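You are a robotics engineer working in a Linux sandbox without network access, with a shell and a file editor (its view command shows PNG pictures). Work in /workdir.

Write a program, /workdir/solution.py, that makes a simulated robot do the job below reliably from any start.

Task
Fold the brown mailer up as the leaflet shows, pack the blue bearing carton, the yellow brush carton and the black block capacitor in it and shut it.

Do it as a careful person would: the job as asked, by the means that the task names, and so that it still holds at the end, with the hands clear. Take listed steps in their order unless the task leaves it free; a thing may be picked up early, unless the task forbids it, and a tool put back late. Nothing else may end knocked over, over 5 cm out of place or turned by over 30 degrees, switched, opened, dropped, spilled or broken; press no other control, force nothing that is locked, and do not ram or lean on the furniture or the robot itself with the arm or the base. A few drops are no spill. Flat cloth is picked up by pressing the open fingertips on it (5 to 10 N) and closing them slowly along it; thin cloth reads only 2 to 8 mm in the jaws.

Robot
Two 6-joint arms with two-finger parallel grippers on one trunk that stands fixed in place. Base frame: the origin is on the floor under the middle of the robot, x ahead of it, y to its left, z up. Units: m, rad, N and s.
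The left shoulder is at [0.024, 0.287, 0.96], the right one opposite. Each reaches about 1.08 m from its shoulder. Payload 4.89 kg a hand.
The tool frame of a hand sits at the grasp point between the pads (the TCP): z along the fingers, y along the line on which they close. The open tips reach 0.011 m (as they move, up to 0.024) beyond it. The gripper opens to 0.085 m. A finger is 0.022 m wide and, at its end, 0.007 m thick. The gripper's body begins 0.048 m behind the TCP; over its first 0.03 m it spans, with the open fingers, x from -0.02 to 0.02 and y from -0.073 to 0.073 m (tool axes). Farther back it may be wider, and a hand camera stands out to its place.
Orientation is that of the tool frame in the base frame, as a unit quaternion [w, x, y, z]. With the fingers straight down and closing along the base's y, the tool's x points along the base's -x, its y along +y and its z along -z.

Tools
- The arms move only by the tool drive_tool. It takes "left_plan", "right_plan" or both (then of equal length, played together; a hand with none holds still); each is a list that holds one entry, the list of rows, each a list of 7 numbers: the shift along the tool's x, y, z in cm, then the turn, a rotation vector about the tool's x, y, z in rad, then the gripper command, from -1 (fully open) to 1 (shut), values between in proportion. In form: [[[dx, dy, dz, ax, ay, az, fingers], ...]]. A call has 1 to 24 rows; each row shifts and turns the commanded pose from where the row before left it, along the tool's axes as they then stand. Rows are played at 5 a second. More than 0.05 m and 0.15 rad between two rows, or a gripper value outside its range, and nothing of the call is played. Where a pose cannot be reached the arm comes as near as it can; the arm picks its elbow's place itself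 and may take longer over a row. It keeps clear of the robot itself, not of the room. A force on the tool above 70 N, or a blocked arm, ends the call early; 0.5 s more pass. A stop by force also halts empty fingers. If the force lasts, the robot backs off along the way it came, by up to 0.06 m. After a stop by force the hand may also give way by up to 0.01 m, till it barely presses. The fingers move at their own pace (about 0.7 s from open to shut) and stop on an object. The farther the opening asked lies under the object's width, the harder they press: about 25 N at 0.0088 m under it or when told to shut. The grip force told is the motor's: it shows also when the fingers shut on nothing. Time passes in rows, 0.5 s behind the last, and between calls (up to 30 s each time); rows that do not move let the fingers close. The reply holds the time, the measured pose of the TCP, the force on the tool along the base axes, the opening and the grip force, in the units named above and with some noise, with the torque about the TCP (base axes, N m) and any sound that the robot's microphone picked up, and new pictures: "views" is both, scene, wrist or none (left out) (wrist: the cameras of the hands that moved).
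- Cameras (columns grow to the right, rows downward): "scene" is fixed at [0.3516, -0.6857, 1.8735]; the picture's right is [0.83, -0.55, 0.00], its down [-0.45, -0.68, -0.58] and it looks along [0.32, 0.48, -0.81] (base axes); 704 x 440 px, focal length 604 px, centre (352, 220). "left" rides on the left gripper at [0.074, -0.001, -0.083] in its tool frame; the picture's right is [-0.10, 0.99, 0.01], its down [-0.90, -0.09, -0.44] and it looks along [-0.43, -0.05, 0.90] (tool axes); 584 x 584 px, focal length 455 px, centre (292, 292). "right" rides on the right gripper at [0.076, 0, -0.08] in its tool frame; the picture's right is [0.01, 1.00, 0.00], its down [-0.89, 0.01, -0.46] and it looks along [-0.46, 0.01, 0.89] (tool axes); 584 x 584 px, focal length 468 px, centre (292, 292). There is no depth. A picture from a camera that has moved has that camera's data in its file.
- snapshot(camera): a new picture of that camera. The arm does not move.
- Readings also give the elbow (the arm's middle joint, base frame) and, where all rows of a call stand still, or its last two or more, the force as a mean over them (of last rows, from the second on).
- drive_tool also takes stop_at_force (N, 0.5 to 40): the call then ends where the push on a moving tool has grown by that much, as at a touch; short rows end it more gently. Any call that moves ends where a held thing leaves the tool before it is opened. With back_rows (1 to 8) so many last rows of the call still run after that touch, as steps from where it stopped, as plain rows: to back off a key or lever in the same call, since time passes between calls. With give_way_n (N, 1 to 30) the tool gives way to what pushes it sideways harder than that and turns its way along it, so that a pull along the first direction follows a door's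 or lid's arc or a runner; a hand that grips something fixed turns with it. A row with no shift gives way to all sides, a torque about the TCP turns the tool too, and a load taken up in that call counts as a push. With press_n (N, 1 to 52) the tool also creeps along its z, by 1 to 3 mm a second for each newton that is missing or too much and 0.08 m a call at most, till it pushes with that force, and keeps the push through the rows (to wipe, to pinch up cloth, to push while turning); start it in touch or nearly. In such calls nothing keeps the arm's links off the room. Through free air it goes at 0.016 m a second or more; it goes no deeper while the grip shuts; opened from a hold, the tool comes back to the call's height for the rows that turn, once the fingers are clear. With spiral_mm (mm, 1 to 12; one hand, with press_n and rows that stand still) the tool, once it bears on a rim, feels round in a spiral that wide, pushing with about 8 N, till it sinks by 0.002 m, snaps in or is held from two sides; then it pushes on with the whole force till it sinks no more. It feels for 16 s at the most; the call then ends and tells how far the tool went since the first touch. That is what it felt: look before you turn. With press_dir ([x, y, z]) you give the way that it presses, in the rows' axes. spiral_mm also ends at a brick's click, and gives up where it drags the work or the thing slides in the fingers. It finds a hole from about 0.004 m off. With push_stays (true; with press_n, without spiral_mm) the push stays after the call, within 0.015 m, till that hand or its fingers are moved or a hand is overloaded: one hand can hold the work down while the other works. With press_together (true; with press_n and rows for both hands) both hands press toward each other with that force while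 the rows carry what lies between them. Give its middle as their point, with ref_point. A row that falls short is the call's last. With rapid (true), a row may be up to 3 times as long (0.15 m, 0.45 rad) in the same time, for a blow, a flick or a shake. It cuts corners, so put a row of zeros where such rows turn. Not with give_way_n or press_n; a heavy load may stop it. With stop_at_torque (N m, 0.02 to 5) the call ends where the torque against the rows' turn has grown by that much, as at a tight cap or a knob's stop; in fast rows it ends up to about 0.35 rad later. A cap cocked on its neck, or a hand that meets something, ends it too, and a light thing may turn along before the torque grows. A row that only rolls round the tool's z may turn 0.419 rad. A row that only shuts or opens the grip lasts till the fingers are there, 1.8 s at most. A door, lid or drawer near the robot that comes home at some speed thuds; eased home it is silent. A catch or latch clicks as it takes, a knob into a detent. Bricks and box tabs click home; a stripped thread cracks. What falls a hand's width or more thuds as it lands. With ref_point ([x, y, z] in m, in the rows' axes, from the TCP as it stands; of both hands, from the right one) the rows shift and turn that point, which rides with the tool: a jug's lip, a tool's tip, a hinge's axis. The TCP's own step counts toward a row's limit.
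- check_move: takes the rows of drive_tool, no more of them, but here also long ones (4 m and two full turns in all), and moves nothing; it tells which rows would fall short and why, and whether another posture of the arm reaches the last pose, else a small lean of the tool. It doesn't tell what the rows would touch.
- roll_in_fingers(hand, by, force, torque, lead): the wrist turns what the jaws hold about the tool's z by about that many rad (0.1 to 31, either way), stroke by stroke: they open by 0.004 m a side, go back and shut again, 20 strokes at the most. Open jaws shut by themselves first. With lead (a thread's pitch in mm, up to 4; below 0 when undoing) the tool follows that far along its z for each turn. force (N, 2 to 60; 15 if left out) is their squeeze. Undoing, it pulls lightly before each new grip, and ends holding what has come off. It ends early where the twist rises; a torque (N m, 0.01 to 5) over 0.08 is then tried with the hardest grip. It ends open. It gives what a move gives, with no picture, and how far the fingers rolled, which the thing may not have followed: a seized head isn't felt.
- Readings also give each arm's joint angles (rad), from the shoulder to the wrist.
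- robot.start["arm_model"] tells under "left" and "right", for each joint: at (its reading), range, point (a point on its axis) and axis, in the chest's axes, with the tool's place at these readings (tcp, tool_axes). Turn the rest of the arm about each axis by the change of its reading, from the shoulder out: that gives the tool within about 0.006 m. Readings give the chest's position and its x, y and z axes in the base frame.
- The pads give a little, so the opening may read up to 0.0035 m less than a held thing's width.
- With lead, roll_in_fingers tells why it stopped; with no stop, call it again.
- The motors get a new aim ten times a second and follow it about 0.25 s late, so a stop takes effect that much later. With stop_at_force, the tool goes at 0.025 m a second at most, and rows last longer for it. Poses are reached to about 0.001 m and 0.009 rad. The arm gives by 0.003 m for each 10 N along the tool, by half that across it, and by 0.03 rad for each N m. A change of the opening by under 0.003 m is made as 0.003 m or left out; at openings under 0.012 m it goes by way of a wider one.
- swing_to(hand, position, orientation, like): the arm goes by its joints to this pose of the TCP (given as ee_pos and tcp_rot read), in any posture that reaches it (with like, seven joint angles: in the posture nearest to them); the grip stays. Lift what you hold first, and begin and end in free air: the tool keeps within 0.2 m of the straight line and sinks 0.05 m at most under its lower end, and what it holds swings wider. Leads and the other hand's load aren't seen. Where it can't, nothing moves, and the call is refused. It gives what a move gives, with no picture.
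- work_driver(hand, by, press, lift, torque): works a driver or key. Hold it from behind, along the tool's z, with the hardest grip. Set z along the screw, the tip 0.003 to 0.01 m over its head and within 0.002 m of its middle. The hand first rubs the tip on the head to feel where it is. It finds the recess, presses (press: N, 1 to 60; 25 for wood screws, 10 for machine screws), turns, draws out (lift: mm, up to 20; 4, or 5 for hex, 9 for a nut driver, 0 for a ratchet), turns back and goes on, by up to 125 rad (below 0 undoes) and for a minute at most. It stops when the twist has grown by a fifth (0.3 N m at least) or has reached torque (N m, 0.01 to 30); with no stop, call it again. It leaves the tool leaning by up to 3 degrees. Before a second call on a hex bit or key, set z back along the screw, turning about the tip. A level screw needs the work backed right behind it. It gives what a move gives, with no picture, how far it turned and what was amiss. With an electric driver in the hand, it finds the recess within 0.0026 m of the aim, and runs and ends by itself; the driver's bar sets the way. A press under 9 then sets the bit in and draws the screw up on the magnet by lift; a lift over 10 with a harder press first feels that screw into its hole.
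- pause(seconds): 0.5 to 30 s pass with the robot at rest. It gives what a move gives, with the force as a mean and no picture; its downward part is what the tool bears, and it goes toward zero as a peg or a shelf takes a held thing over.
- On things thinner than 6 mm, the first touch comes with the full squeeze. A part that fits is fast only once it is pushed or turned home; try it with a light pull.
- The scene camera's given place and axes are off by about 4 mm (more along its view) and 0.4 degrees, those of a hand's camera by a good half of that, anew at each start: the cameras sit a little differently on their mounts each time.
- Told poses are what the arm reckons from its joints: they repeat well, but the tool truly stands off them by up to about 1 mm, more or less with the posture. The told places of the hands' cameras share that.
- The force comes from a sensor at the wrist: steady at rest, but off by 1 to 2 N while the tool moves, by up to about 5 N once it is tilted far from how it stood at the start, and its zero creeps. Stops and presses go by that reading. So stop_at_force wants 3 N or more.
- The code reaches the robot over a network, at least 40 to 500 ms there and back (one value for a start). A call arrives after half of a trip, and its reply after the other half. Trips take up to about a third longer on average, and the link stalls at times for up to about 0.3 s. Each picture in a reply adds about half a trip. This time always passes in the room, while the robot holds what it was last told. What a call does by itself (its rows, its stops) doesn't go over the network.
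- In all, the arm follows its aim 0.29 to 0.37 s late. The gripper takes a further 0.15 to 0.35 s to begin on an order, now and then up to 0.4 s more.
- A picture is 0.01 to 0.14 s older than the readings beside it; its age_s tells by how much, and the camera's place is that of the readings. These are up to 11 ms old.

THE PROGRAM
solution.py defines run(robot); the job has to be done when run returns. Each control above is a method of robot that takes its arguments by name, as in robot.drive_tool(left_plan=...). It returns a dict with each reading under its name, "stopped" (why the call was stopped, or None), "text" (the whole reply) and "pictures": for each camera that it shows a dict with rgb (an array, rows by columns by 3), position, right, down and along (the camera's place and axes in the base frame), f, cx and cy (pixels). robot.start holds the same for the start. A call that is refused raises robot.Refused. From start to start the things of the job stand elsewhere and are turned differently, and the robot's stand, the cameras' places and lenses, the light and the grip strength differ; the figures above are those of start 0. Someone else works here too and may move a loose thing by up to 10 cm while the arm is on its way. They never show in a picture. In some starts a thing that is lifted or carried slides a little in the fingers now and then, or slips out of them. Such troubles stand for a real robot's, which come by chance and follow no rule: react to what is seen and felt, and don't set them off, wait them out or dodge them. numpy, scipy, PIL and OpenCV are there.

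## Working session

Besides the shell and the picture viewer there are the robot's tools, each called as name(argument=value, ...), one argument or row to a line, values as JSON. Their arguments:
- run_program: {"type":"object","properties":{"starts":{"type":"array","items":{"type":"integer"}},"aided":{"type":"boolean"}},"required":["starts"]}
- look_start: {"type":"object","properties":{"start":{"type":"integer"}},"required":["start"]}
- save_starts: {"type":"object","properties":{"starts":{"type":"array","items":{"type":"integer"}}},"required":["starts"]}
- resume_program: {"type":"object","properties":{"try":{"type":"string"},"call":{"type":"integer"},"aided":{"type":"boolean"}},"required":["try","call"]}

Start 0 reads:
time: 0.0
left_ee_pos: [0.6064, 0.1334, 1.0168]
left_tcp_rot: [0.001, 0.0, 1.0, 0.0]
left_contact_force: [0.0, 0.0, 0.0]
left_moment: [0.0, 0.0, 0.0]
left_width: 0.0853
left_grasp_force: 0.1
left_joint angles: [0.264, 0.298, 0.0, 1.55, 1.85, 1.573, 0.265]
left_elbow: [0.1792, 0.3809, 1.366]
right_ee_pos: [0.5409, -0.4256, 0.9941]
right_tcp_rot: [-0.001, -0.001, 1.0, 0.0]
right_contact_force: [0.0, 0.0, 0.0]
right_moment: [0.0, 0.0, 0.0]
right_width: 0.0853
right_grasp_force: 0.1
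right_joint angles: [-0.293, 0.0, 0.0, 1.96, 1.958, 1.571, -0.295]
right_elbow: [0.062, -0.4129, 1.3849]
chest position: [0.0, 0.0, 0.9601]
chest axes: [[1.0, 0.0, 0.0], [0.0, 1.0, 0.0], [0.0, 0.0, 1.0]]
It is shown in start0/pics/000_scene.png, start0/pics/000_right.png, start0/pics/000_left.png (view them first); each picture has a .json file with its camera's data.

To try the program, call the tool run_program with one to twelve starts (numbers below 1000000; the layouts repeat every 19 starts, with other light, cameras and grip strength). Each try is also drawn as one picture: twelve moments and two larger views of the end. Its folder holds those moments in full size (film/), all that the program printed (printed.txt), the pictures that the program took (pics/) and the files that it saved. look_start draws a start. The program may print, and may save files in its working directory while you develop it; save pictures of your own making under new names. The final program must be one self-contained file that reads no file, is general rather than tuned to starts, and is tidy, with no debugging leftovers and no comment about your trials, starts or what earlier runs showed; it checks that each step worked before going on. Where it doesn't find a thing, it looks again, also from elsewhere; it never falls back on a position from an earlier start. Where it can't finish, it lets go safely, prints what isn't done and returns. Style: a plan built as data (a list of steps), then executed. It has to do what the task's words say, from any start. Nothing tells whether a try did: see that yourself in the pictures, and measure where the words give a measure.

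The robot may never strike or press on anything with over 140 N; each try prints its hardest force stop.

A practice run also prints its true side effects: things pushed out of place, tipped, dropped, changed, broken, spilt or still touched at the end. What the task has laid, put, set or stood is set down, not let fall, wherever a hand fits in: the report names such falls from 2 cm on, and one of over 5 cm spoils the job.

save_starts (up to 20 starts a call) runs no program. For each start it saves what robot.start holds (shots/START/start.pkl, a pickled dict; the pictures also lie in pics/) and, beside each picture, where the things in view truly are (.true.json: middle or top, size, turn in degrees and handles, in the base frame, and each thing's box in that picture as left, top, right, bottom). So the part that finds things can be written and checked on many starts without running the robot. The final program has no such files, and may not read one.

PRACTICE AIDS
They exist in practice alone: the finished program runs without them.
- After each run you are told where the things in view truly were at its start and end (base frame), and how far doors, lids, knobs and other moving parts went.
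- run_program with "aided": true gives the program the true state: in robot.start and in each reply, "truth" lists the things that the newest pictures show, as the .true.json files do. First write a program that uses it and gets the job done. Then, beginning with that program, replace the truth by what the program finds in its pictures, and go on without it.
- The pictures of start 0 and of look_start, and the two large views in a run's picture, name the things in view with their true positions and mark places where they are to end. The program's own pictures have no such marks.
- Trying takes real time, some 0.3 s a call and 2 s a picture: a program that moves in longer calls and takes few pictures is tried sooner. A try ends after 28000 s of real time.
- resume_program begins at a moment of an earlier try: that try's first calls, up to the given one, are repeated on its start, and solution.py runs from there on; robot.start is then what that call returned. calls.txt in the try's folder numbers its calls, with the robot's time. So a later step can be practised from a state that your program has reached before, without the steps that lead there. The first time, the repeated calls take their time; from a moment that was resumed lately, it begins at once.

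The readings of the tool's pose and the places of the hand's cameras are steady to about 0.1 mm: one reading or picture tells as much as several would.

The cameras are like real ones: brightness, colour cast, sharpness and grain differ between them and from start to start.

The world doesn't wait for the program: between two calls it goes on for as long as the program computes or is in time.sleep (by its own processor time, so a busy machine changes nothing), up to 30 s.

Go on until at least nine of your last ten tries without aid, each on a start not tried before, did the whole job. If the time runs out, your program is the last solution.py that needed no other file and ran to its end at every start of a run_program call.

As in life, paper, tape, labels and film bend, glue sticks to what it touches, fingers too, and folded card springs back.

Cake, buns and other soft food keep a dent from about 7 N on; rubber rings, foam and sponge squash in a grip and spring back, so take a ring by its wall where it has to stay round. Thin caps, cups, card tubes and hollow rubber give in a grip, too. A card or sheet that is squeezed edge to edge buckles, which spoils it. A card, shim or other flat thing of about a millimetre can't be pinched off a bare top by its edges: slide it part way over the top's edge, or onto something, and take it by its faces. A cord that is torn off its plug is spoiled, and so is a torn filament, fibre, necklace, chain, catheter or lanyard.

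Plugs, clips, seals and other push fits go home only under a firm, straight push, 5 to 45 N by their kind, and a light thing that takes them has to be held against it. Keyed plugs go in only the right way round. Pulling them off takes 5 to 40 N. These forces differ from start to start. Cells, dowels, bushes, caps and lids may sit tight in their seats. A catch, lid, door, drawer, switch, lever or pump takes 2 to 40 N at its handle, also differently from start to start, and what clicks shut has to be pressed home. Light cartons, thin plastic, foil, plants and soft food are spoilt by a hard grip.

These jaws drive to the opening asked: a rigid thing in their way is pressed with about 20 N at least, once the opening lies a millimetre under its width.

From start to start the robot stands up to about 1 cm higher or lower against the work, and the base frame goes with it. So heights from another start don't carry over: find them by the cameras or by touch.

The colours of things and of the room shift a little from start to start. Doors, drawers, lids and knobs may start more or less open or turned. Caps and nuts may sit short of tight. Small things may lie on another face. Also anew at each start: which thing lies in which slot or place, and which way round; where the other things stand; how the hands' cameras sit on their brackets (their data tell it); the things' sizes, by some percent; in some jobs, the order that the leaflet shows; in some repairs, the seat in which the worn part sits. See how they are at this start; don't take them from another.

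```bash
cd /workdir; ls -laR . | head -50; cat start0/pics/*.json; nproc; free -g; python3 -c "import sys, numpy, scipy, cv2; print(sys.version, numpy.__version__, scipy.__version__, cv2.__version__)"
```

```text
.:
total 16
drwxr-xr-x  4 agent agent 4096 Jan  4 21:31 .
drwxr-xr-x 22 root  root  4096 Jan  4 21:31 ..
drwxr-xr-x  2 agent agent 4096 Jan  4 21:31 pics
drwxr-xr-x  3 agent agent 4096 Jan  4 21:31 start0

./pics:
total 8
drwxr-xr-x 2 agent agent 4096 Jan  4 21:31 .
drwxr-xr-x 4 agent agent 4096 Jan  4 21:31 ..

./start0:
total 12
drwxr-xr-x 3 agent agent 4096 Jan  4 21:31 .
drwxr-xr-x 4 agent agent 4096 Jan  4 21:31 ..
drwxr-xr-x 2 agent agent 4096 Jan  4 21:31 pics

./start0/pics:
total 1236
drwxr-xr-x 2 agent agent   4096 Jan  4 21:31 .
drwxr-xr-x 3 agent agent   4096 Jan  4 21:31 ..
-rw-r--r-- 1 agent agent    195 Jan  1  1970 000_left.json
-rw-r--r-- 1 agent agent 341889 Jan  1  1970 000_left.png
-rw-r--r-- 1 agent agent    198 Jan  1  1970 000_right.json
-rw-r--r-- 1 agent agent 406826 Jan  1  1970 000_right.png
-rw-r--r-- 1 agent agent    198 Jan  1  1970 000_scene.json
-rw-r--r-- 1 agent agent 491516 Jan  1  1970 000_scene.png
{"position": [0.5319, 0.1337, 1.0997], "right": [0.1, 0.995, -0.0055], "down": [0.8948, -0.0875, 0.4378], "along": [0.4351, -0.0487, -0.899], "f": 454.6, "cx": 292.0, "cy": 292.0, "age_s": 0.111}{"position": [0.4646, -0.4249, 1.0757], "right": [-0.0138, 0.9999, 0.004], "down": [0.8895, 0.0104, 0.4568], "along": [0.4567, 0.0098, -0.8895], "f": 468.5, "cx": 292.0, "cy": 292.0, "age_s": 0.092}{"position": [0.3516, -0.6857, 1.8735], "right": [0.8332, -0.553, 0.0], "down": [-0.4504, -0.6786, -0.5802], "along": [0.3209, 0.4835, -0.8144], "f": 604.4, "cx": 352.0, "cy": 220.0, "age_s": 0.109}2
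               total        used        free      shared  buff/cache   available
Mem:               3           0           3           0           0           3
Swap:              0           0           0
3.13.15 (main, Aug  5 2026, 12:25:43) [GCC 15.3.0] 2.3.5 1.16.1 4.12.0
```

View /workdir/start0/pics/000_scene.png

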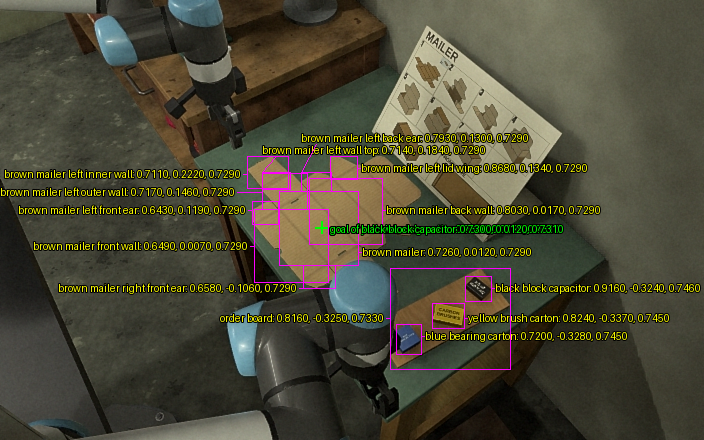

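View /workdir/start0/pics/000_right.png

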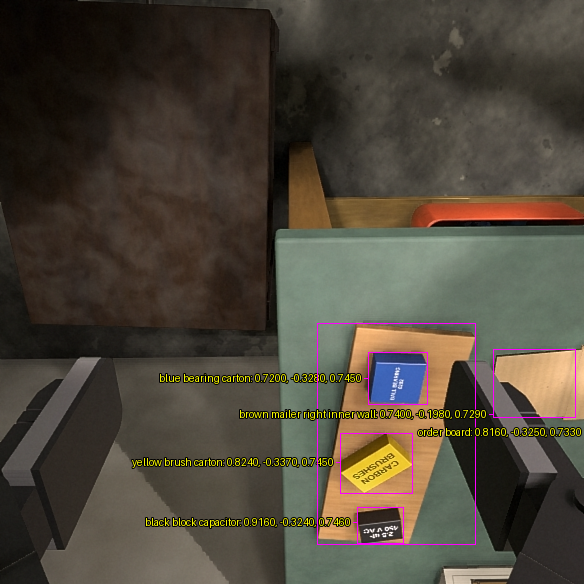

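View /workdir/start0/pics/000_left.png

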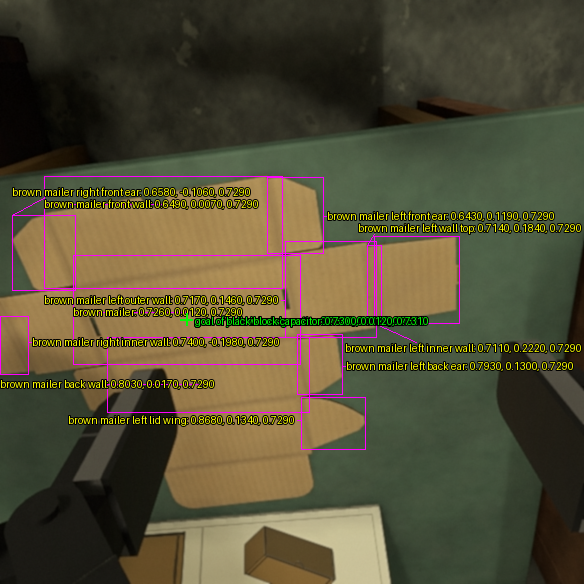

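save_starts(
  starts=[0,1,2,3,4,5,6,7,8,9,10,11,12,13,14,15,16,17,18],
)

```text
shots/0: start.pkl, pics/000_scene.true.json, pics/000_right.true.json, pics/000_left.true.json
shots/1: start.pkl, pics/000_scene.true.json, pics/000_right.true.json, pics/000_left.true.json
shots/2: start.pkl, pics/000_scene.true.json, pics/000_right.true.json, pics/000_left.true.json
shots/3: start.pkl, pics/000_scene.true.json, pics/000_right.true.json, pics/000_left.true.json
shots/4: start.pkl, pics/000_scene.true.json, pics/000_right.true.json, pics/000_left.true.json
shots/5: start.pkl, pics/000_scene.true.json, pics/000_right.true.json, pics/000_left.true.json
shots/6: start.pkl, pics/000_scene.true.json, pics/000_right.true.json, pics/000_left.true.json
shots/7: start.pkl, pics/000_scene.true.json, pics/000_right.true.json, pics/000_left.true.json
shots/8: start.pkl, pics/000_scene.true.json, pics/000_right.true.json, pics/000_left.true.json
shots/9: start.pkl, pics/000_scene.true.json, pics/000_right.true.json, pics/000_left.true.json
shots/10: start.pkl, pics/000_scene.true.json, pics/000_right.true.json, pics/000_left.true.json
shots/11: start.pkl, pics/000_scene.true.json, pics/000_right.true.json, pics/000_left.true.json
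shots/12: start.pkl, pics/000_scene.true.json, pics/000_right.true.json, pics/000_left.true.json
shots/13: start.pkl, pics/000_scene.true.json, pics/000_right.true.json, pics/000_left.true.json
shots/14: start.pkl, pics/000_scene.true.json, pics/000_right.true.json, pics/000_left.true.json
shots/15: start.pkl, pics/000_scene.true.json, pics/000_right.true.json, pics/000_left.true.json
shots/16: start.pkl, pics/000_scene.true.json, pics/000_right.true.json, pics/000_left.true.json
shots/17: start.pkl, pics/000_scene.true.json, pics/000_right.true.json, pics/000_left.true.json
shots/18: start.pkl, pics/000_scene.true.json, pics/000_right.true.json, pics/000_left.true.json
```

```bash
cd /workdir; ls shots/0 shots/0/pics; cat shots/0/pics/000_scene.true.json; echo; cat shots/0/pics/000_left.true.json; echo; python3 -c "
import pickle
d=pickle.load(open('shots/0/start.pkl','rb'))
for k,v in d.items():
    if k=='pictures':
        for c,p in v.items(): print(c,{a:(b if a!='rgb' else b.shape) for a,b in p.items()})
    else: print(k,':',v)
"
```

```text
shots/0:
pics
start.pkl

shots/0/pics:
000_left.json
000_left.png
000_left.true.json
000_right.json
000_right.png
000_right.true.json
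000_scene.json
000_scene.png
000_scene.true.json
{"time_s": 0.0, "things": [{"name": "brown mailer", "centre": [0.726, 0.012, 0.729], "size": [0.196, 0.083, 0.003], "yaw": -86.0, "tilt": 0, "foot_top_z": [0.728, 0.731], "box": [279, 191, 358, 265]}, {"name": "blue bearing carton", "centre": [0.72, -0.328, 0.745], "size": [0.044, 0.044, 0.016], "yaw": 178.0, "tilt": 0, "foot_top_z": [0.737, 0.753], "box": [396, 324, 421, 354]}, {"name": "brown mailer inside", "top": [0.73, 0.012, 0.731], "size": [0.152, 0.056], "yaw": -86.0}, {"name": "yellow brush carton", "centre": [0.824, -0.337, 0.745], "size": [0.059, 0.038, 0.015], "yaw": -48.0, "tilt": 0, "foot_top_z": [0.737, 0.753], "box": [432, 303, 464, 328]}, {"name": "black block capacitor", "centre": [0.916, -0.324, 0.746], "size": [0.045, 0.031, 0.016], "yaw": -79.0, "tilt": 0, "foot_top_z": [0.737, 0.754], "box": [465, 276, 491, 301]}, {"name": "brown mailer left front ear", "centre": [0.643, 0.119, 0.729], "handles": [[0.646, 0.131, 0.729]], "moves": "turns", "axis": [1.0, 0.07, 0.0], "pivot": [0.642, 0.101, 0.729], "now": -0.0, "shut_open": [90.0, 0.0], "box": [252, 201, 278, 224]}, {"name": "brown mailer left outer wall", "centre": [0.717, 0.146, 0.729], "moves": "turns", "axis": [1.0, 0.07, 0.0], "pivot": [0.719, 0.11, 0.729], "now": -0.0, "shut_open": [90.0, 0.0], "box": [262, 173, 307, 209]}, {"name": "brown mailer left wall top", "centre": [0.714, 0.184, 0.729], "moves": "turns", "axis": [1.0, 0.07, 0.0], "pivot": [0.714, 0.181, 0.729], "now": -0.0, "shut_open": [90.0, 0.0], "box": [262, 172, 290, 189]}, {"name": "brown mailer front wall", "centre": [0.649, 0.007, 0.729], "moves": "turns", "axis": [-0.07, 1.0, 0.0], "pivot": [0.684, 0.009, 0.729], "now": -0.0, "shut_open": [90.0, 0.0], "box": [254, 209, 328, 282]},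 {"name": "brown mailer left inner wall", "centre": [0.711, 0.222, 0.729], "handles": [[0.71, 0.25, 0.729]], "moves": "turns", "axis": [1.0, 0.07, 0.0], "pivot": [0.714, 0.188, 0.729], "now": -0.0, "shut_open": [90.0, 0.0], "box": [247, 156, 288, 188]}, {"name": "brown mailer left back ear", "centre": [0.793, 0.13, 0.729], "handles": [[0.789, 0.141, 0.729]], "moves": "turns", "axis": [1.0, 0.07, 0.0], "pivot": [0.797, 0.112, 0.729], "now": 0.0, "shut_open": [90.0, 0.0], "box": [301, 172, 331, 191]}, {"name": "brown mailer back wall", "centre": [0.803, 0.017, 0.729], "moves": "turns", "axis": [0.07, -1.0, 0.0], "pivot": [0.767, 0.015, 0.729], "now": -0.0, "shut_open": [90.0, 0.0], "box": [309, 178, 382, 244]}, {"name": "brown mailer right front ear", "centre": [0.658, -0.106, 0.729], "handles": [[0.663, -0.117, 0.729]], "moves": "turns", "axis": [-1.0, -0.07, 0.0], "pivot": [0.655, -0.088, 0.729], "now": -0.0, "shut_open": [90.0, 0.0], "box": [303, 265, 335, 288]}, {"name": "brown mailer left lid wing", "centre": [0.868, 0.134, 0.729], "handles": [[0.871, 0.163, 0.729]], "moves": "turns", "axis": [1.0, 0.07, 0.0], "pivot": [0.87, 0.109, 0.729], "now": 0.0, "shut_open": [90.0, 0.0], "box": [330, 156, 357, 179]}, {"name": "order board", "centre": [0.816, -0.325, 0.733], "size": [0.104, 0.279, 0.009], "yaw": -95.0, "tilt": 0, "foot_top_z": [0.728, 0.737], "box": [390, 268, 510, 369]}, {"name": "brown mailer right inner wall", "centre": [0.74, -0.198, 0.729], "handles": [[0.742, -0.226, 0.729]], "moves": "turns", "axis": [-1.0, -0.07, 0.0], "pivot": [0.738, -0.164, 0.729], "now": -0.0, "shut_open": [90.0, 0.0]}]}
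{"time_s": 0.0, "things": [{"name": "brown mailer", "centre": [0.726, 0.012, 0.729], "size": [0.196, 0.083, 0.003], "yaw": -86.0, "tilt": 0, "foot_top_z": [0.728, 0.731], "box": [73, 255, 300, 364]}, {"name": "blue bearing carton", "centre": [0.72, -0.328, 0.745], "size": [0.044, 0.044, 0.016], "yaw": 178.0, "tilt": 0, "foot_top_z": [0.737, 0.753]}, {"name": "brown mailer inside", "top": [0.73, 0.012, 0.731], "size": [0.152, 0.056], "yaw": -86.0}, {"name": "yellow brush carton", "centre": [0.824, -0.337, 0.745], "size": [0.059, 0.038, 0.015], "yaw": -48.0, "tilt": 0, "foot_top_z": [0.737, 0.753]}, {"name": "black block capacitor", "centre": [0.916, -0.324, 0.746], "size": [0.045, 0.031, 0.016], "yaw": -79.0, "tilt": 0, "foot_top_z": [0.737, 0.754]}, {"name": "brown mailer left front ear", "centre": [0.643, 0.119, 0.729], "handles": [[0.646, 0.131, 0.729]], "moves": "turns", "axis": [1.0, 0.07, 0.0], "pivot": [0.642, 0.101, 0.729], "now": -0.0, "shut_open": [90.0, 0.0], "box": [267, 177, 323, 253]}, {"name": "brown mailer left outer wall", "centre": [0.717, 0.146, 0.729], "moves": "turns", "axis": [1.0, 0.07, 0.0], "pivot": [0.719, 0.11, 0.729], "now": -0.0, "shut_open": [90.0, 0.0], "box": [285, 241, 376, 337]}, {"name": "brown mailer left wall top", "centre": [0.714, 0.184, 0.729], "moves": "turns", "axis": [1.0, 0.07, 0.0], "pivot": [0.714, 0.181, 0.729], "now": -0.0, "shut_open": [90.0, 0.0], "box": [367, 245, 381, 324]}, {"name": "brown mailer front wall", "centre": [0.649, 0.007, 0.729], "moves": "turns", "axis": [-0.07, 1.0, 0.0], "pivot": [0.684, 0.009, 0.729], "now": -0.0, "shut_open": [90.0, 0.0], "box": [44, 176, 282, 288]}, {"name": "brown mailer left inner wall", "centre": [0.711, 0.222, 0.729], "handles": [[0.71, 0.25, 0.729]], "moves": "turns", "axis": [1.0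, 0.07, 0.0], "pivot": [0.714, 0.188, 0.729], "now": -0.0, "shut_open": [90.0, 0.0], "box": [374, 236, 459, 323]}, {"name": "brown mailer left back ear", "centre": [0.793, 0.13, 0.729], "handles": [[0.789, 0.141, 0.729]], "moves": "turns", "axis": [1.0, 0.07, 0.0], "pivot": [0.797, 0.112, 0.729], "now": 0.0, "shut_open": [90.0, 0.0], "box": [297, 334, 342, 394]}, {"name": "brown mailer back wall", "centre": [0.803, 0.017, 0.729], "moves": "turns", "axis": [0.07, -1.0, 0.0], "pivot": [0.767, 0.015, 0.729], "now": -0.0, "shut_open": [90.0, 0.0], "box": [107, 337, 309, 412]}, {"name": "brown mailer right front ear", "centre": [0.658, -0.106, 0.729], "handles": [[0.663, -0.117, 0.729]], "moves": "turns", "axis": [-1.0, -0.07, 0.0], "pivot": [0.655, -0.088, 0.729], "now": -0.0, "shut_open": [90.0, 0.0], "box": [12, 215, 75, 290]}, {"name": "brown mailer left lid wing", "centre": [0.868, 0.134, 0.729], "handles": [[0.871, 0.163, 0.729]], "moves": "turns", "axis": [1.0, 0.07, 0.0], "pivot": [0.87, 0.109, 0.729], "now": 0.0, "shut_open": [90.0, 0.0], "box": [301, 397, 365, 449]}, {"name": "order board", "centre": [0.816, -0.325, 0.733], "size": [0.104, 0.279, 0.009], "yaw": -95.0, "tilt": 0, "foot_top_z": [0.728, 0.737]}, {"name": "brown mailer right inner wall", "centre": [0.74, -0.198, 0.729], "handles": [[0.742, -0.226, 0.729]], "moves": "turns", "axis": [-1.0, -0.07, 0.0], "pivot": [0.738, -0.164, 0.729], "now": -0.0, "shut_open": [90.0, 0.0], "box": [0, 316, 28, 374]}]}
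stopped : None
text : time: 0.0
left_ee_pos: [0.6064, 0.1334, 1.0168]
left_tcp_rot: [0.001, 0.0, 1.0, 0.0]
left_contact_force: [0.0, 0.0, 0.0]
left_moment: [0.0, 0.0, 0.0]
left_width: 0.0853
left_grasp_force: 0.1
left_joint angles: [0.264, 0.298, 0.0, 1.55, 1.85, 1.573, 0.265]
left_elbow: [0.1792, 0.3809, 1.366]
right_ee_pos: [0.5409, -0.4256, 0.9941]
right_tcp_rot: [-0.001, -0.001, 1.0, 0.0]
right_contact_force: [0.0, 0.0, 0.0]
right_moment: [0.0, 0.0, 0.0]
right_width: 0.0853
right_grasp_force: 0.1
right_joint angles: [-0.293, 0.0, 0.0, 1.96, 1.958, 1.571, -0.295]
right_elbow: [0.062, -0.4129, 1.3849]
chest position: [0.0, 0.0, 0.9601]
chest axes: [[1.0, 0.0, 0.0], [0.0, 1.0, 0.0], [0.0, 0.0, 1.0]]
time : 0.0
left_ee_pos : [0.6064, 0.1334, 1.0168]
left_tcp_rot : [0.001, 0.0, 1.0, 0.0]
left_contact_force : [0.0, 0.0, 0.0]
left_moment : [0.0, 0.0, 0.0]
left_width : 0.0853
left_grasp_force : 0.1
left_joint angles : [0.264, 0.298, 0.0, 1.55, 1.85, 1.573, 0.265]
left_elbow : [0.1792, 0.3809, 1.366]
right_ee_pos : [0.5409, -0.4256, 0.9941]
right_tcp_rot : [-0.001, -0.001, 1.0, 0.0]
right_contact_force : [0.0, 0.0, 0.0]
right_moment : [0.0, 0.0, 0.0]
right_width : 0.0853
right_grasp_force : 0.1
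right_joint angles : [-0.293, 0.0, 0.0, 1.96, 1.958, 1.571, -0.295]
right_elbow : [0.062, -0.4129, 1.3849]
chest position : [0.0, 0.0, 0.9601]
chest axes : [[1.0, 0.0, 0.0], [0.0, 1.0, 0.0], [0.0, 0.0, 1.0]]
scene {'position': array([ 0.3516, -0.6857,  1.8735]), 'right': array([ 0.8332, -0.553 ,  0.    ]), 'down': array([-0.4504, -0.6786, -0.5802]), 'along': array([ 0.3209,  0.4835, -0.8144]), 'f': 604.4, 'cx': 352.0, 'cy': 220.0, 'age_s': 0.109, 'rgb': (440, 704, 3)}
right {'position': array([ 0.4646, -0.4249,  1.0757]), 'right': array([-0.0138,  0.9999,  0.004 ]), 'down': array([0.8895, 0.0104, 0.4568]), 'along': array([ 0.4567,  0.0098, -0.8895]), 'f': 468.5, 'cx': 292.0, 'cy': 292.0, 'age_s': 0.092, 'rgb': (584, 584, 3)}
left {'position': array([0.5319, 0.1337, 1.0997]), 'right': array([ 0.1   ,  0.995 , -0.0055]), 'down': array([ 0.8948, -0.0875,  0.4378]), 'along': array([ 0.4351, -0.0487, -0.899 ]), 'f': 454.6, 'cx': 292.0, 'cy': 292.0, 'age_s': 0.111, 'rgb': (584, 584, 3)}
arm_model : {'left': {'at': [0.26442, 0.29845, 0.0, 1.5502, 1.85075, 1.57167, 0.26442], 'range': [[-2.96706, 2.96706], [-1.65806, 1.95477], [0.0, 0.0], [0.03491, 2.86234], [-1.15192, 4.76475], [-2.96706, 2.96706], [-3.05433, 3.05433]], 'point': [[0.06, 0.42, 0.0], [0.0239, 0.2868, 0.0], [0.0239, 0.2868, 0.0], [0.1788, 0.3806, 0.4062], [0.5427, 0.2821, 0.2986], [0.5095, 0.1595, 0.2986], [0.6062, 0.1334, 0.1988]], 'axis': [[0.0, 0.0, -1.0], [0.2613, 0.9652, 0.0], [0.0, 0.0, 0.0], [0.2613, 0.9652, 0.0], [-0.2613, -0.9652, 0.0], [0.9652, -0.2613, 0.002], [-0.0022, -0.0004, 1.0]], 'slides': [False, False, False, False, False, False, False], 'tcp': [0.6065, 0.1334, 0.0568], 'tool_axes': [[-1.0, 0.0, -0.0022], [0.0, 1.0, 0.0004], [0.0022, 0.0004, -1.0]]}, 'right': {'at': [-0.29339, -0.00087, 0.0, 1.96053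, 1.95826, 1.57167, -0.29461], 'range': [[-2.96706, 2.96706], [-1.65806, 1.95477], [0.0, 0.0], [0.03491, 2.86234], [-1.15192, 4.76475], [-2.96706, 2.96706], [-3.05433, 3.05433]], 'point': [[0.06, -0.42, 0.0], [0.0999, -0.2879, 0.0], [0.0999, -0.2879, 0.0], [0.0617, -0.4132, 0.425], [0.4089, -0.5181, 0.2764], [0.4456, -0.3965, 0.2764], [0.5412, -0.4254, 0.1762]], 'axis': [[0.0, 0.0, 1.0], [0.2891, 0.9573, 0.0], [0.0, 0.0, 0.0], [0.2891, 0.9573, 0.0], [-0.2891, -0.9573, 0.0], [-0.9573, 0.2891, 0.0014], [-0.0016, -0.0004, -1.0]], 'slides': [False, False, False, False, False, False, False], 'tcp': [0.541, -0.4255, 0.0342], 'tool_axes': [[-1.0, -0.0012, 0.0016], [-0.0012, 1.0, -0.0004], [-0.0016, -0.0004, -1.0]]}}
```

```bash
cd /workdir; python3 -c "
import json,pickle
for s in range(19):
    th={}
    for c in ['scene','left','right']:
        for t in json.load(open(f'shots/{s}/pics/000_{c}.true.json'))['things']: th[t['name']]=t
    d=pickle.load(open(f'shots/{s}/start.pkl','rb'))
    print(s, 'L',d['left_ee_pos'],'R',d['right_ee_pos'],'cam',d['pictures']['scene']['position'])
    for n,t in th.items():
        if 'moves' in t: continue
        print('    ',n,t.get('centre',t.get('top')),t['size'],t['yaw'],t.get('foot_top_z'))
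    print('    ',[n[13:] for n,t in th.items() if 'moves' in t])
"
python3 -c "
from PIL import Image
import numpy as np
ims=[np.array(Image.open(f'shots/{s}/pics/000_scene.png').convert('RGB')) for s in range(19)]
ims.append(ims[0]*0)
for k in range(0,20,4):
    pass
Image.fromarray(np.vstack([np.hstack(ims[i:i+3]) for i in (0,3,6)])).save('/tmp/a.png')
Image.fromarray(np.vstack([np.hstack(ims[i:i+3]) for i in (9,12,15)])).save('/tmp/b.png')
"
```

```text
0 L [0.6064, 0.1334, 1.0168] R [0.5409, -0.4256, 0.9941] cam [ 0.3516 -0.6857  1.8735]
     brown mailer [0.726, 0.012, 0.729] [0.196, 0.083, 0.003] -86.0 [0.728, 0.731]
     blue bearing carton [0.72, -0.328, 0.745] [0.044, 0.044, 0.016] 178.0 [0.737, 0.753]
     brown mailer inside [0.73, 0.012, 0.731] [0.152, 0.056] -86.0 None
     yellow brush carton [0.824, -0.337, 0.745] [0.059, 0.038, 0.015] -48.0 [0.737, 0.753]
     black block capacitor [0.916, -0.324, 0.746] [0.045, 0.031, 0.016] -79.0 [0.737, 0.754]
     order board [0.816, -0.325, 0.733] [0.104, 0.279, 0.009] -95.0 [0.728, 0.737]
     ['left front ear', 'left outer wall', 'left wall top', 'front wall', 'left inner wall', 'left back ear', 'back wall', 'right front ear', 'left lid wing', 'right inner wall']
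1 L [0.5275, 0.189, 1.0118] R [0.6101, -0.4049, 0.9957] cam [0.5415 0.503  1.5481]
     brown mailer [0.733, 0.088, 0.723] [0.196, 0.083, 0.003] -91.0 [0.722, 0.725]
     blue bearing carton [0.685, -0.263, 0.739] [0.044, 0.044, 0.016] 95.0 [0.731, 0.747]
     brown mailer inside [0.737, 0.088, 0.725] [0.152, 0.056] -91.0 None
     yellow brush carton [0.778, -0.247, 0.74] [0.053, 0.034, 0.017] 127.0 [0.731, 0.748]
     black block capacitor [0.866, -0.223, 0.739] [0.047, 0.032, 0.015] 167.0 [0.731, 0.746]
     order board [0.794, -0.237, 0.727] [0.105, 0.278, 0.01] -83.0 [0.722, 0.731]
     ['left front ear', 'front wall', 'left outer wall', 'left wall top', 'left inner wall', 'right front ear', 'left back ear', 'right inner wall', 'back wall', 'right outer wall']
2 L [0.7094, 0.2878, 0.9982] R [0.6044, -0.3335, 0.9874] cam [ 0.6263 -0.5686  1.4914]
     brown mailer [0.754, 0.079, 0.734] [0.196, 0.083, 0.003] -93.0 [0.733, 0.736]
     blue bearing carton [0.751, -0.232, 0.75] [0.044, 0.044, 0.016] 27.0 [0.742, 0.758]
     brown mailer inside [0.758, 0.079, 0.736] [0.152, 0.056] -93.0 None
     yellow brush carton [0.865, -0.22, 0.75] [0.052, 0.034, 0.016] -170.0 [0.742, 0.758]
     black block capacitor [0.938, -0.157, 0.75] [0.048, 0.033, 0.017] 130.0 [0.742, 0.759]
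     order board [0.855, -0.201, 0.738] [0.108, 0.266, 0.009] -71.0 [0.733, 0.742]
     ['left inner wall', 'left wall top', 'left outer wall', 'left front ear', 'left back ear', 'front wall', 'left lid wing', 'right inner wall', 'back wall', 'right wall top']
3 L [0.5122, 0.2283, 1.0379] R [0.3632, -0.3924, 1.068] cam [ 0.4242 -0.5822  1.6477]
     brown mailer [0.705, 0.18, 0.726] [0.196, 0.083, 0.003] -73.0 [0.724, 0.727]
     blue bearing carton [0.687, -0.148, 0.741] [0.044, 0.044, 0.016] 148.0 [0.733, 0.749]
     brown mailer inside [0.709, 0.181, 0.727] [0.152, 0.056] -73.0 None
     yellow brush carton [0.778, -0.133, 0.742] [0.056, 0.036, 0.016] 162.0 [0.733, 0.75]
     black block capacitor [0.871, -0.127, 0.742] [0.05, 0.034, 0.017] 0.0 [0.733, 0.751]
     ['left front ear', 'front wall', 'left outer wall', 'left wall top', 'left inner wall', 'right front ear', 'left back ear', 'back wall', 'right outer wall', 'left lid wing', 'right wall top']
4 L [0.7067, 0.21, 0.9699] R [0.6056, -0.3839, 0.9936] cam [0.2352 1.1938 1.8195]
     brown mailer [0.735, 0.082, 0.729] [0.196, 0.083, 0.003] -75.0 [0.727, 0.73]
     blue bearing carton [0.788, -0.203, 0.744] [0.044, 0.044, 0.016] 150.0 [0.736, 0.752]
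     brown mailer inside [0.739, 0.083, 0.73] [0.152, 0.056] -75.0 None
     black block capacitor [0.958, -0.197, 0.744] [0.045, 0.031, 0.016] 23.0 [0.736, 0.752]
     ['left outer wall', 'left wall top', 'left back ear', 'left inner wall', 'left front ear', 'left lid wing', 'back wall', 'front wall', 'lid', 'right back ear', 'tuck flap', 'right front ear']
5 L [0.5467, 0.1242, 1.0362] R [0.525, -0.3962, 1.0405] cam [0.6197 0.5161 1.5245]
     brown mailer [0.761, -0.007, 0.74] [0.196, 0.083, 0.003] -95.0 [0.738, 0.741]
     blue bearing carton [0.851, -0.313, 0.755] [0.044, 0.044, 0.016] -123.0 [0.747, 0.763]
     brown mailer inside [0.765, -0.008, 0.741] [0.152, 0.056] -95.0 None
     yellow brush carton [0.783, -0.314, 0.756] [0.055, 0.035, 0.017] -109.0 [0.747, 0.764]
     black block capacitor [0.691, -0.335, 0.756] [0.043, 0.03, 0.017] -151.0 [0.747, 0.764]
     order board [0.765, -0.316, 0.743] [0.104, 0.251, 0.009] 98.0 [0.738, 0.747]
     ['left front ear', 'front wall', 'left outer wall', 'left wall top', 'left inner wall', 'right front ear', 'right inner wall', 'left back ear', 'right wall top', 'back wall']
6 L [0.5539, 0.0838, 1.045] R [0.6294, -0.456, 0.9978] cam [0.6056 0.4796 1.4628]
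     brown mailer [0.759, -0.016, 0.727] [0.196, 0.083, 0.003] -94.0 [0.726, 0.729]
     blue bearing carton [0.769, -0.378, 0.743] [0.044, 0.044, 0.016] -159.0 [0.735, 0.751]
     brown mailer inside [0.763, -0.017, 0.729] [0.152, 0.056] -94.0 None
     yellow brush carton [0.861, -0.406, 0.743] [0.059, 0.038, 0.017] 2.0 [0.735, 0.751]
     black block capacitor [0.937, -0.386, 0.743] [0.044, 0.03, 0.017] -109.0 [0.735, 0.752]
     order board [0.868, -0.378, 0.73] [0.108, 0.254, 0.009] -102.0 [0.726, 0.735]
     ['left front ear', 'front wall', 'right inner wall', 'left outer wall', 'left wall top', 'right wall top', 'right front ear', 'left inner wall', 'right outer wall', 'left back ear']
7 L [0.6022, 0.0857, 1.025] R [0.6213, -0.4445, 0.9573] cam [0.5593 0.529  1.45  ]
     brown mailer [0.765, 0.004, 0.724] [0.196, 0.083, 0.003] -87.0 [0.722, 0.725]
     blue bearing carton [0.914, -0.302, 0.739] [0.044, 0.044, 0.016] -17.0 [0.731, 0.747]
     brown mailer inside [0.769, 0.005, 0.725] [0.152, 0.056] -87.0 None
     yellow brush carton [0.834, -0.303, 0.739] [0.059, 0.038, 0.015] 126.0 [0.731, 0.746]
     black block capacitor [0.714, -0.306, 0.739] [0.046, 0.032, 0.016] 180.0 [0.731, 0.748]
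     order board [0.818, -0.305, 0.727] [0.112, 0.281, 0.009] 98.0 [0.722, 0.731]
     ['left front ear', 'front wall', 'left outer wall', 'left wall top', 'left inner wall', 'right inner wall', 'right front ear', 'left back ear', 'back wall', 'right wall top']
8 L [0.5583, 0.0473, 1.0549] R [0.5243, -0.3753, 1.0248] cam [0.6003 0.8149 1.6411]
     brown mailer [0.782, -0.064, 0.74] [0.196, 0.083, 0.003] -76.0 [0.738, 0.741]
     blue bearing carton [0.727, -0.359, 0.755] [0.044, 0.044, 0.016] 149.0 [0.747, 0.763]
     brown mailer inside [0.785, -0.063, 0.741] [0.152, 0.056] -76.0 None
     yellow brush carton [0.796, -0.373, 0.755] [0.06, 0.039, 0.015] 72.0 [0.747, 0.762]
     black block capacitor [0.899, -0.392, 0.755] [0.044, 0.03, 0.015] -2.0 [0.747, 0.762]
     order board [0.81, -0.375, 0.743] [0.108, 0.263, 0.009] -113.0 [0.738, 0.747]
     ['left front ear', 'left wall top', 'left outer wall', 'left inner wall', 'front wall', 'right front ear', 'left back ear', 'right inner wall', 'right wall top', 'back wall']
9 L [0.5372, 0.2762, 0.9838] R [0.3273, -0.2859, 0.9642] cam [0.4469 0.7987 1.4895]
     brown mailer [0.753, 0.157, 0.74] [0.196, 0.083, 0.003] -95.0 [0.738, 0.741]
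     blue bearing carton [0.787, -0.146, 0.755] [0.044, 0.044, 0.016] -163.0 [0.747, 0.763]
     brown mailer inside [0.757, 0.156, 0.741] [0.152, 0.056] -95.0 None
     yellow brush carton [0.866, -0.109, 0.754] [0.055, 0.036, 0.015] -5.0 [0.747, 0.762]
     black block capacitor [0.965, -0.091, 0.754] [0.05, 0.034, 0.015] -59.0 [0.747, 0.762]
     ['left front ear', 'front wall', 'left outer wall', 'left wall top', 'left inner wall', 'right front ear', 'left back ear', 'back wall', 'right outer wall', 'right wall top', 'right back ear']
10 L [0.6225, 0.1612, 0.9707] R [0.6985, -0.323, 0.958] cam [0.7062 0.6988 1.3382]
     brown mailer [0.769, 0.075, 0.726] [0.196, 0.083, 0.003] -100.0 [0.725, 0.728]
     blue bearing carton [0.77, -0.243, 0.741] [0.044, 0.044, 0.016] -86.0 [0.733, 0.749]
     brown mailer inside [0.773, 0.074, 0.728] [0.152, 0.056] -100.0 None
     yellow brush carton [0.856, -0.246, 0.741] [0.059, 0.038, 0.016] 108.0 [0.733, 0.749]
     black block capacitor [0.962, -0.206, 0.741] [0.044, 0.03, 0.016] -97.0 [0.733, 0.749]
     order board [0.87, -0.227, 0.729] [0.109, 0.27, 0.009] -88.0 [0.725, 0.733]
     ['left front ear', 'front wall', 'right inner wall', 'left outer wall', 'right front ear', 'left wall top', 'right wall top', 'left inner wall', 'left back ear', 'back wall']
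11 L [0.5498, 0.1104, 1.0696] R [0.5555, -0.2951, 1.0133] cam [0.5512 0.5496 1.4308]
     brown mailer [0.737, -0.006, 0.733] [0.196, 0.083, 0.003] -102.0 [0.731, 0.734]
     blue bearing carton [0.956, -0.308, 0.748] [0.044, 0.044, 0.016] -45.0 [0.74, 0.756]
     brown mailer inside [0.741, -0.006, 0.734] [0.152, 0.056] -102.0 None
     yellow brush carton [0.888, -0.309, 0.748] [0.054, 0.035, 0.016] 55.0 [0.74, 0.755]
     black block capacitor [0.809, -0.286, 0.748] [0.049, 0.033, 0.016] -57.0 [0.74, 0.756]
     order board [0.88, -0.304, 0.736] [0.102, 0.269, 0.009] 79.0 [0.731, 0.74]
     ['right inner wall', 'right wall top', 'right front ear', 'right outer wall', 'left front ear', 'front wall', 'left outer wall', 'right back ear', 'left wall top', 'left inner wall']
12 L [0.6121, 0.1796, 0.9662] R [0.6573, -0.3652, 1.0421] cam [0.6908 0.5932 1.4036]
     brown mailer [0.712, 0.003, 0.73] [0.196, 0.083, 0.003] -108.0 [0.728, 0.731]
     blue bearing carton [0.728, -0.333, 0.746] [0.044, 0.044, 0.016] -34.0 [0.738, 0.754]
     brown mailer inside [0.716, 0.001, 0.731] [0.152, 0.056] -108.0 None
     yellow brush carton [0.823, -0.311, 0.746] [0.058, 0.037, 0.017] -168.0 [0.738, 0.754]
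     black block capacitor [0.891, -0.266, 0.745] [0.048, 0.033, 0.015] 174.0 [0.738, 0.753]
     order board [0.815, -0.307, 0.733] [0.106, 0.251, 0.009] -79.0 [0.728, 0.738]
     ['left front ear', 'left outer wall', 'left wall top', 'front wall', 'left inner wall', 'left back ear', 'right front ear', 'back wall', 'right inner wall', 'right wall top']
13 L [0.6444, 0.0721, 0.9587] R [0.5195, -0.4672, 0.9639] cam [0.639  0.4472 1.4327]
     brown mailer [0.724, -0.108, 0.728] [0.196, 0.083, 0.003] -119.0 [0.726, 0.729]
     blue bearing carton [0.707, -0.412, 0.743] [0.044, 0.044, 0.016] 159.0 [0.735, 0.751]
     brown mailer inside [0.727, -0.11, 0.729] [0.152, 0.056] -119.0 None
     yellow brush carton [0.772, -0.442, 0.742] [0.058, 0.037, 0.015] 162.0 [0.735, 0.75]
     black block capacitor [0.843, -0.415, 0.742] [0.049, 0.034, 0.015] -9.0 [0.735, 0.75]
     order board [0.78, -0.419, 0.731] [0.106, 0.268, 0.008] -88.0 [0.726, 0.735]
     ['left front ear', 'front wall', 'left outer wall', 'left wall top', 'left inner wall', 'right inner wall', 'left back ear', 'right wall top', 'back wall', 'right outer wall']
14 L [0.6013, 0.1657, 1.0702] R [0.6477, -0.4572, 1.0485] cam [0.5631 0.572  1.383 ]
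     brown mailer [0.767, 0.012, 0.734] [0.196, 0.083, 0.003] -94.0 [0.733, 0.736]
     blue bearing carton [0.764, -0.303, 0.749] [0.044, 0.044, 0.016] -53.0 [0.741, 0.757]
     brown mailer inside [0.771, 0.011, 0.736] [0.152, 0.056] -94.0 None
     yellow brush carton [0.844, -0.284, 0.749] [0.056, 0.036, 0.015] 173.0 [0.741, 0.756]
     black block capacitor [0.935, -0.277, 0.75] [0.044, 0.03, 0.017] -124.0 [0.741, 0.758]
     order board [0.843, -0.295, 0.737] [0.109, 0.281, 0.008] -89.0 [0.733, 0.741]
     ['left front ear', 'front wall', 'left outer wall', 'left wall top', 'left inner wall', 'right inner wall', 'left back ear', 'right front ear', 'right wall top', 'back wall']
15 L [0.5585, 0.0456, 1.0424] R [0.5941, -0.4778, 0.9909] cam [0.4909 0.5041 1.3163]
     brown mailer [0.731, -0.094, 0.729] [0.196, 0.083, 0.003] -113.0 [0.727, 0.73]
     blue bearing carton [0.726, -0.392, 0.745] [0.044, 0.044, 0.016] -129.0 [0.737, 0.753]
     brown mailer inside [0.735, -0.095, 0.73] [0.152, 0.056] -113.0 None
     yellow brush carton [0.822, -0.382, 0.744] [0.055, 0.035, 0.016] -60.0 [0.737, 0.752]
     black block capacitor [0.893, -0.4, 0.745] [0.049, 0.033, 0.017] -75.0 [0.737, 0.754]
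     order board [0.809, -0.378, 0.732] [0.113, 0.255, 0.009] -92.0 [0.727, 0.737]
     ['right inner wall', 'left front ear', 'front wall', 'right wall top', 'right outer wall', 'right front ear', 'left outer wall', 'left wall top', 'right back ear', 'left inner wall']
16 L [0.6177, 0.1579, 0.9718] R [0.6647, -0.3382, 1.0] cam [0.5631 0.4832 1.5301]
     brown mailer [0.767, 0.062, 0.73] [0.196, 0.083, 0.003] -116.0 [0.728, 0.731]
     blue bearing carton [0.815, -0.211, 0.745] [0.044, 0.044, 0.016] 146.0 [0.737, 0.753]
     brown mailer inside [0.77, 0.061, 0.731] [0.152, 0.056] -116.0 None
     yellow brush carton [0.9, -0.241, 0.745] [0.055, 0.035, 0.016] -76.0 [0.737, 0.753]
     black block capacitor [0.973, -0.232, 0.745] [0.045, 0.031, 0.016] 102.0 [0.737, 0.753]
     ['front wall', 'left front ear', 'right front ear', 'left outer wall', 'left wall top', 'right outer wall', 'right inner wall', 'back wall', 'left inner wall', 'right wall top', 'left back ear']
17 L [0.5754, 0.1868, 0.9775] R [0.5667, -0.3015, 1.0603] cam [0.5258 0.9668 1.589 ]
     brown mailer [0.778, 0.073, 0.729] [0.196, 0.083, 0.003] -85.0 [0.728, 0.731]
     blue bearing carton [0.744, -0.267, 0.744] [0.044, 0.044, 0.016] -4.0 [0.736, 0.752]
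     brown mailer inside [0.782, 0.073, 0.731] [0.152, 0.056] -85.0 None
     yellow brush carton [0.827, -0.276, 0.744] [0.053, 0.034, 0.016] 42.0 [0.736, 0.752]
     black block capacitor [0.934, -0.226, 0.745] [0.047, 0.032, 0.017] 57.0 [0.736, 0.753]
     order board [0.837, -0.259, 0.732] [0.112, 0.257, 0.009] -77.0 [0.728, 0.736]
     ['left front ear', 'front wall', 'left outer wall', 'left wall top', 'left inner wall', 'left back ear', 'right front ear', 'back wall', 'right outer wall', 'left lid wing']
18 L [0.5389, 0.1541, 1.0165] R [0.5641, -0.483, 0.9836] cam [0.6018 0.5995 1.3483]
     brown mailer [0.703, -0.012, 0.723] [0.196, 0.083, 0.003] -92.0 [0.721, 0.724]
     blue bearing carton [0.658, -0.334, 0.738] [0.044, 0.044, 0.016] -78.0 [0.73, 0.746]
     brown mailer inside [0.707, -0.012, 0.724] [0.152, 0.056] -92.0 None
     yellow brush carton [0.749, -0.313, 0.739] [0.057, 0.037, 0.017] 95.0 [0.73, 0.747]
     black block capacitor [0.841, -0.274, 0.739] [0.049, 0.034, 0.017] -54.0 [0.73, 0.747]
     order board [0.762, -0.315, 0.726] [0.109, 0.271, 0.009] -77.0 [0.721, 0.73]
     ['left front ear', 'left wall top', 'left outer wall', 'left inner wall', 'front wall', 'left back ear', 'right inner wall', 'right front ear', 'back wall', 'right wall top']
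```

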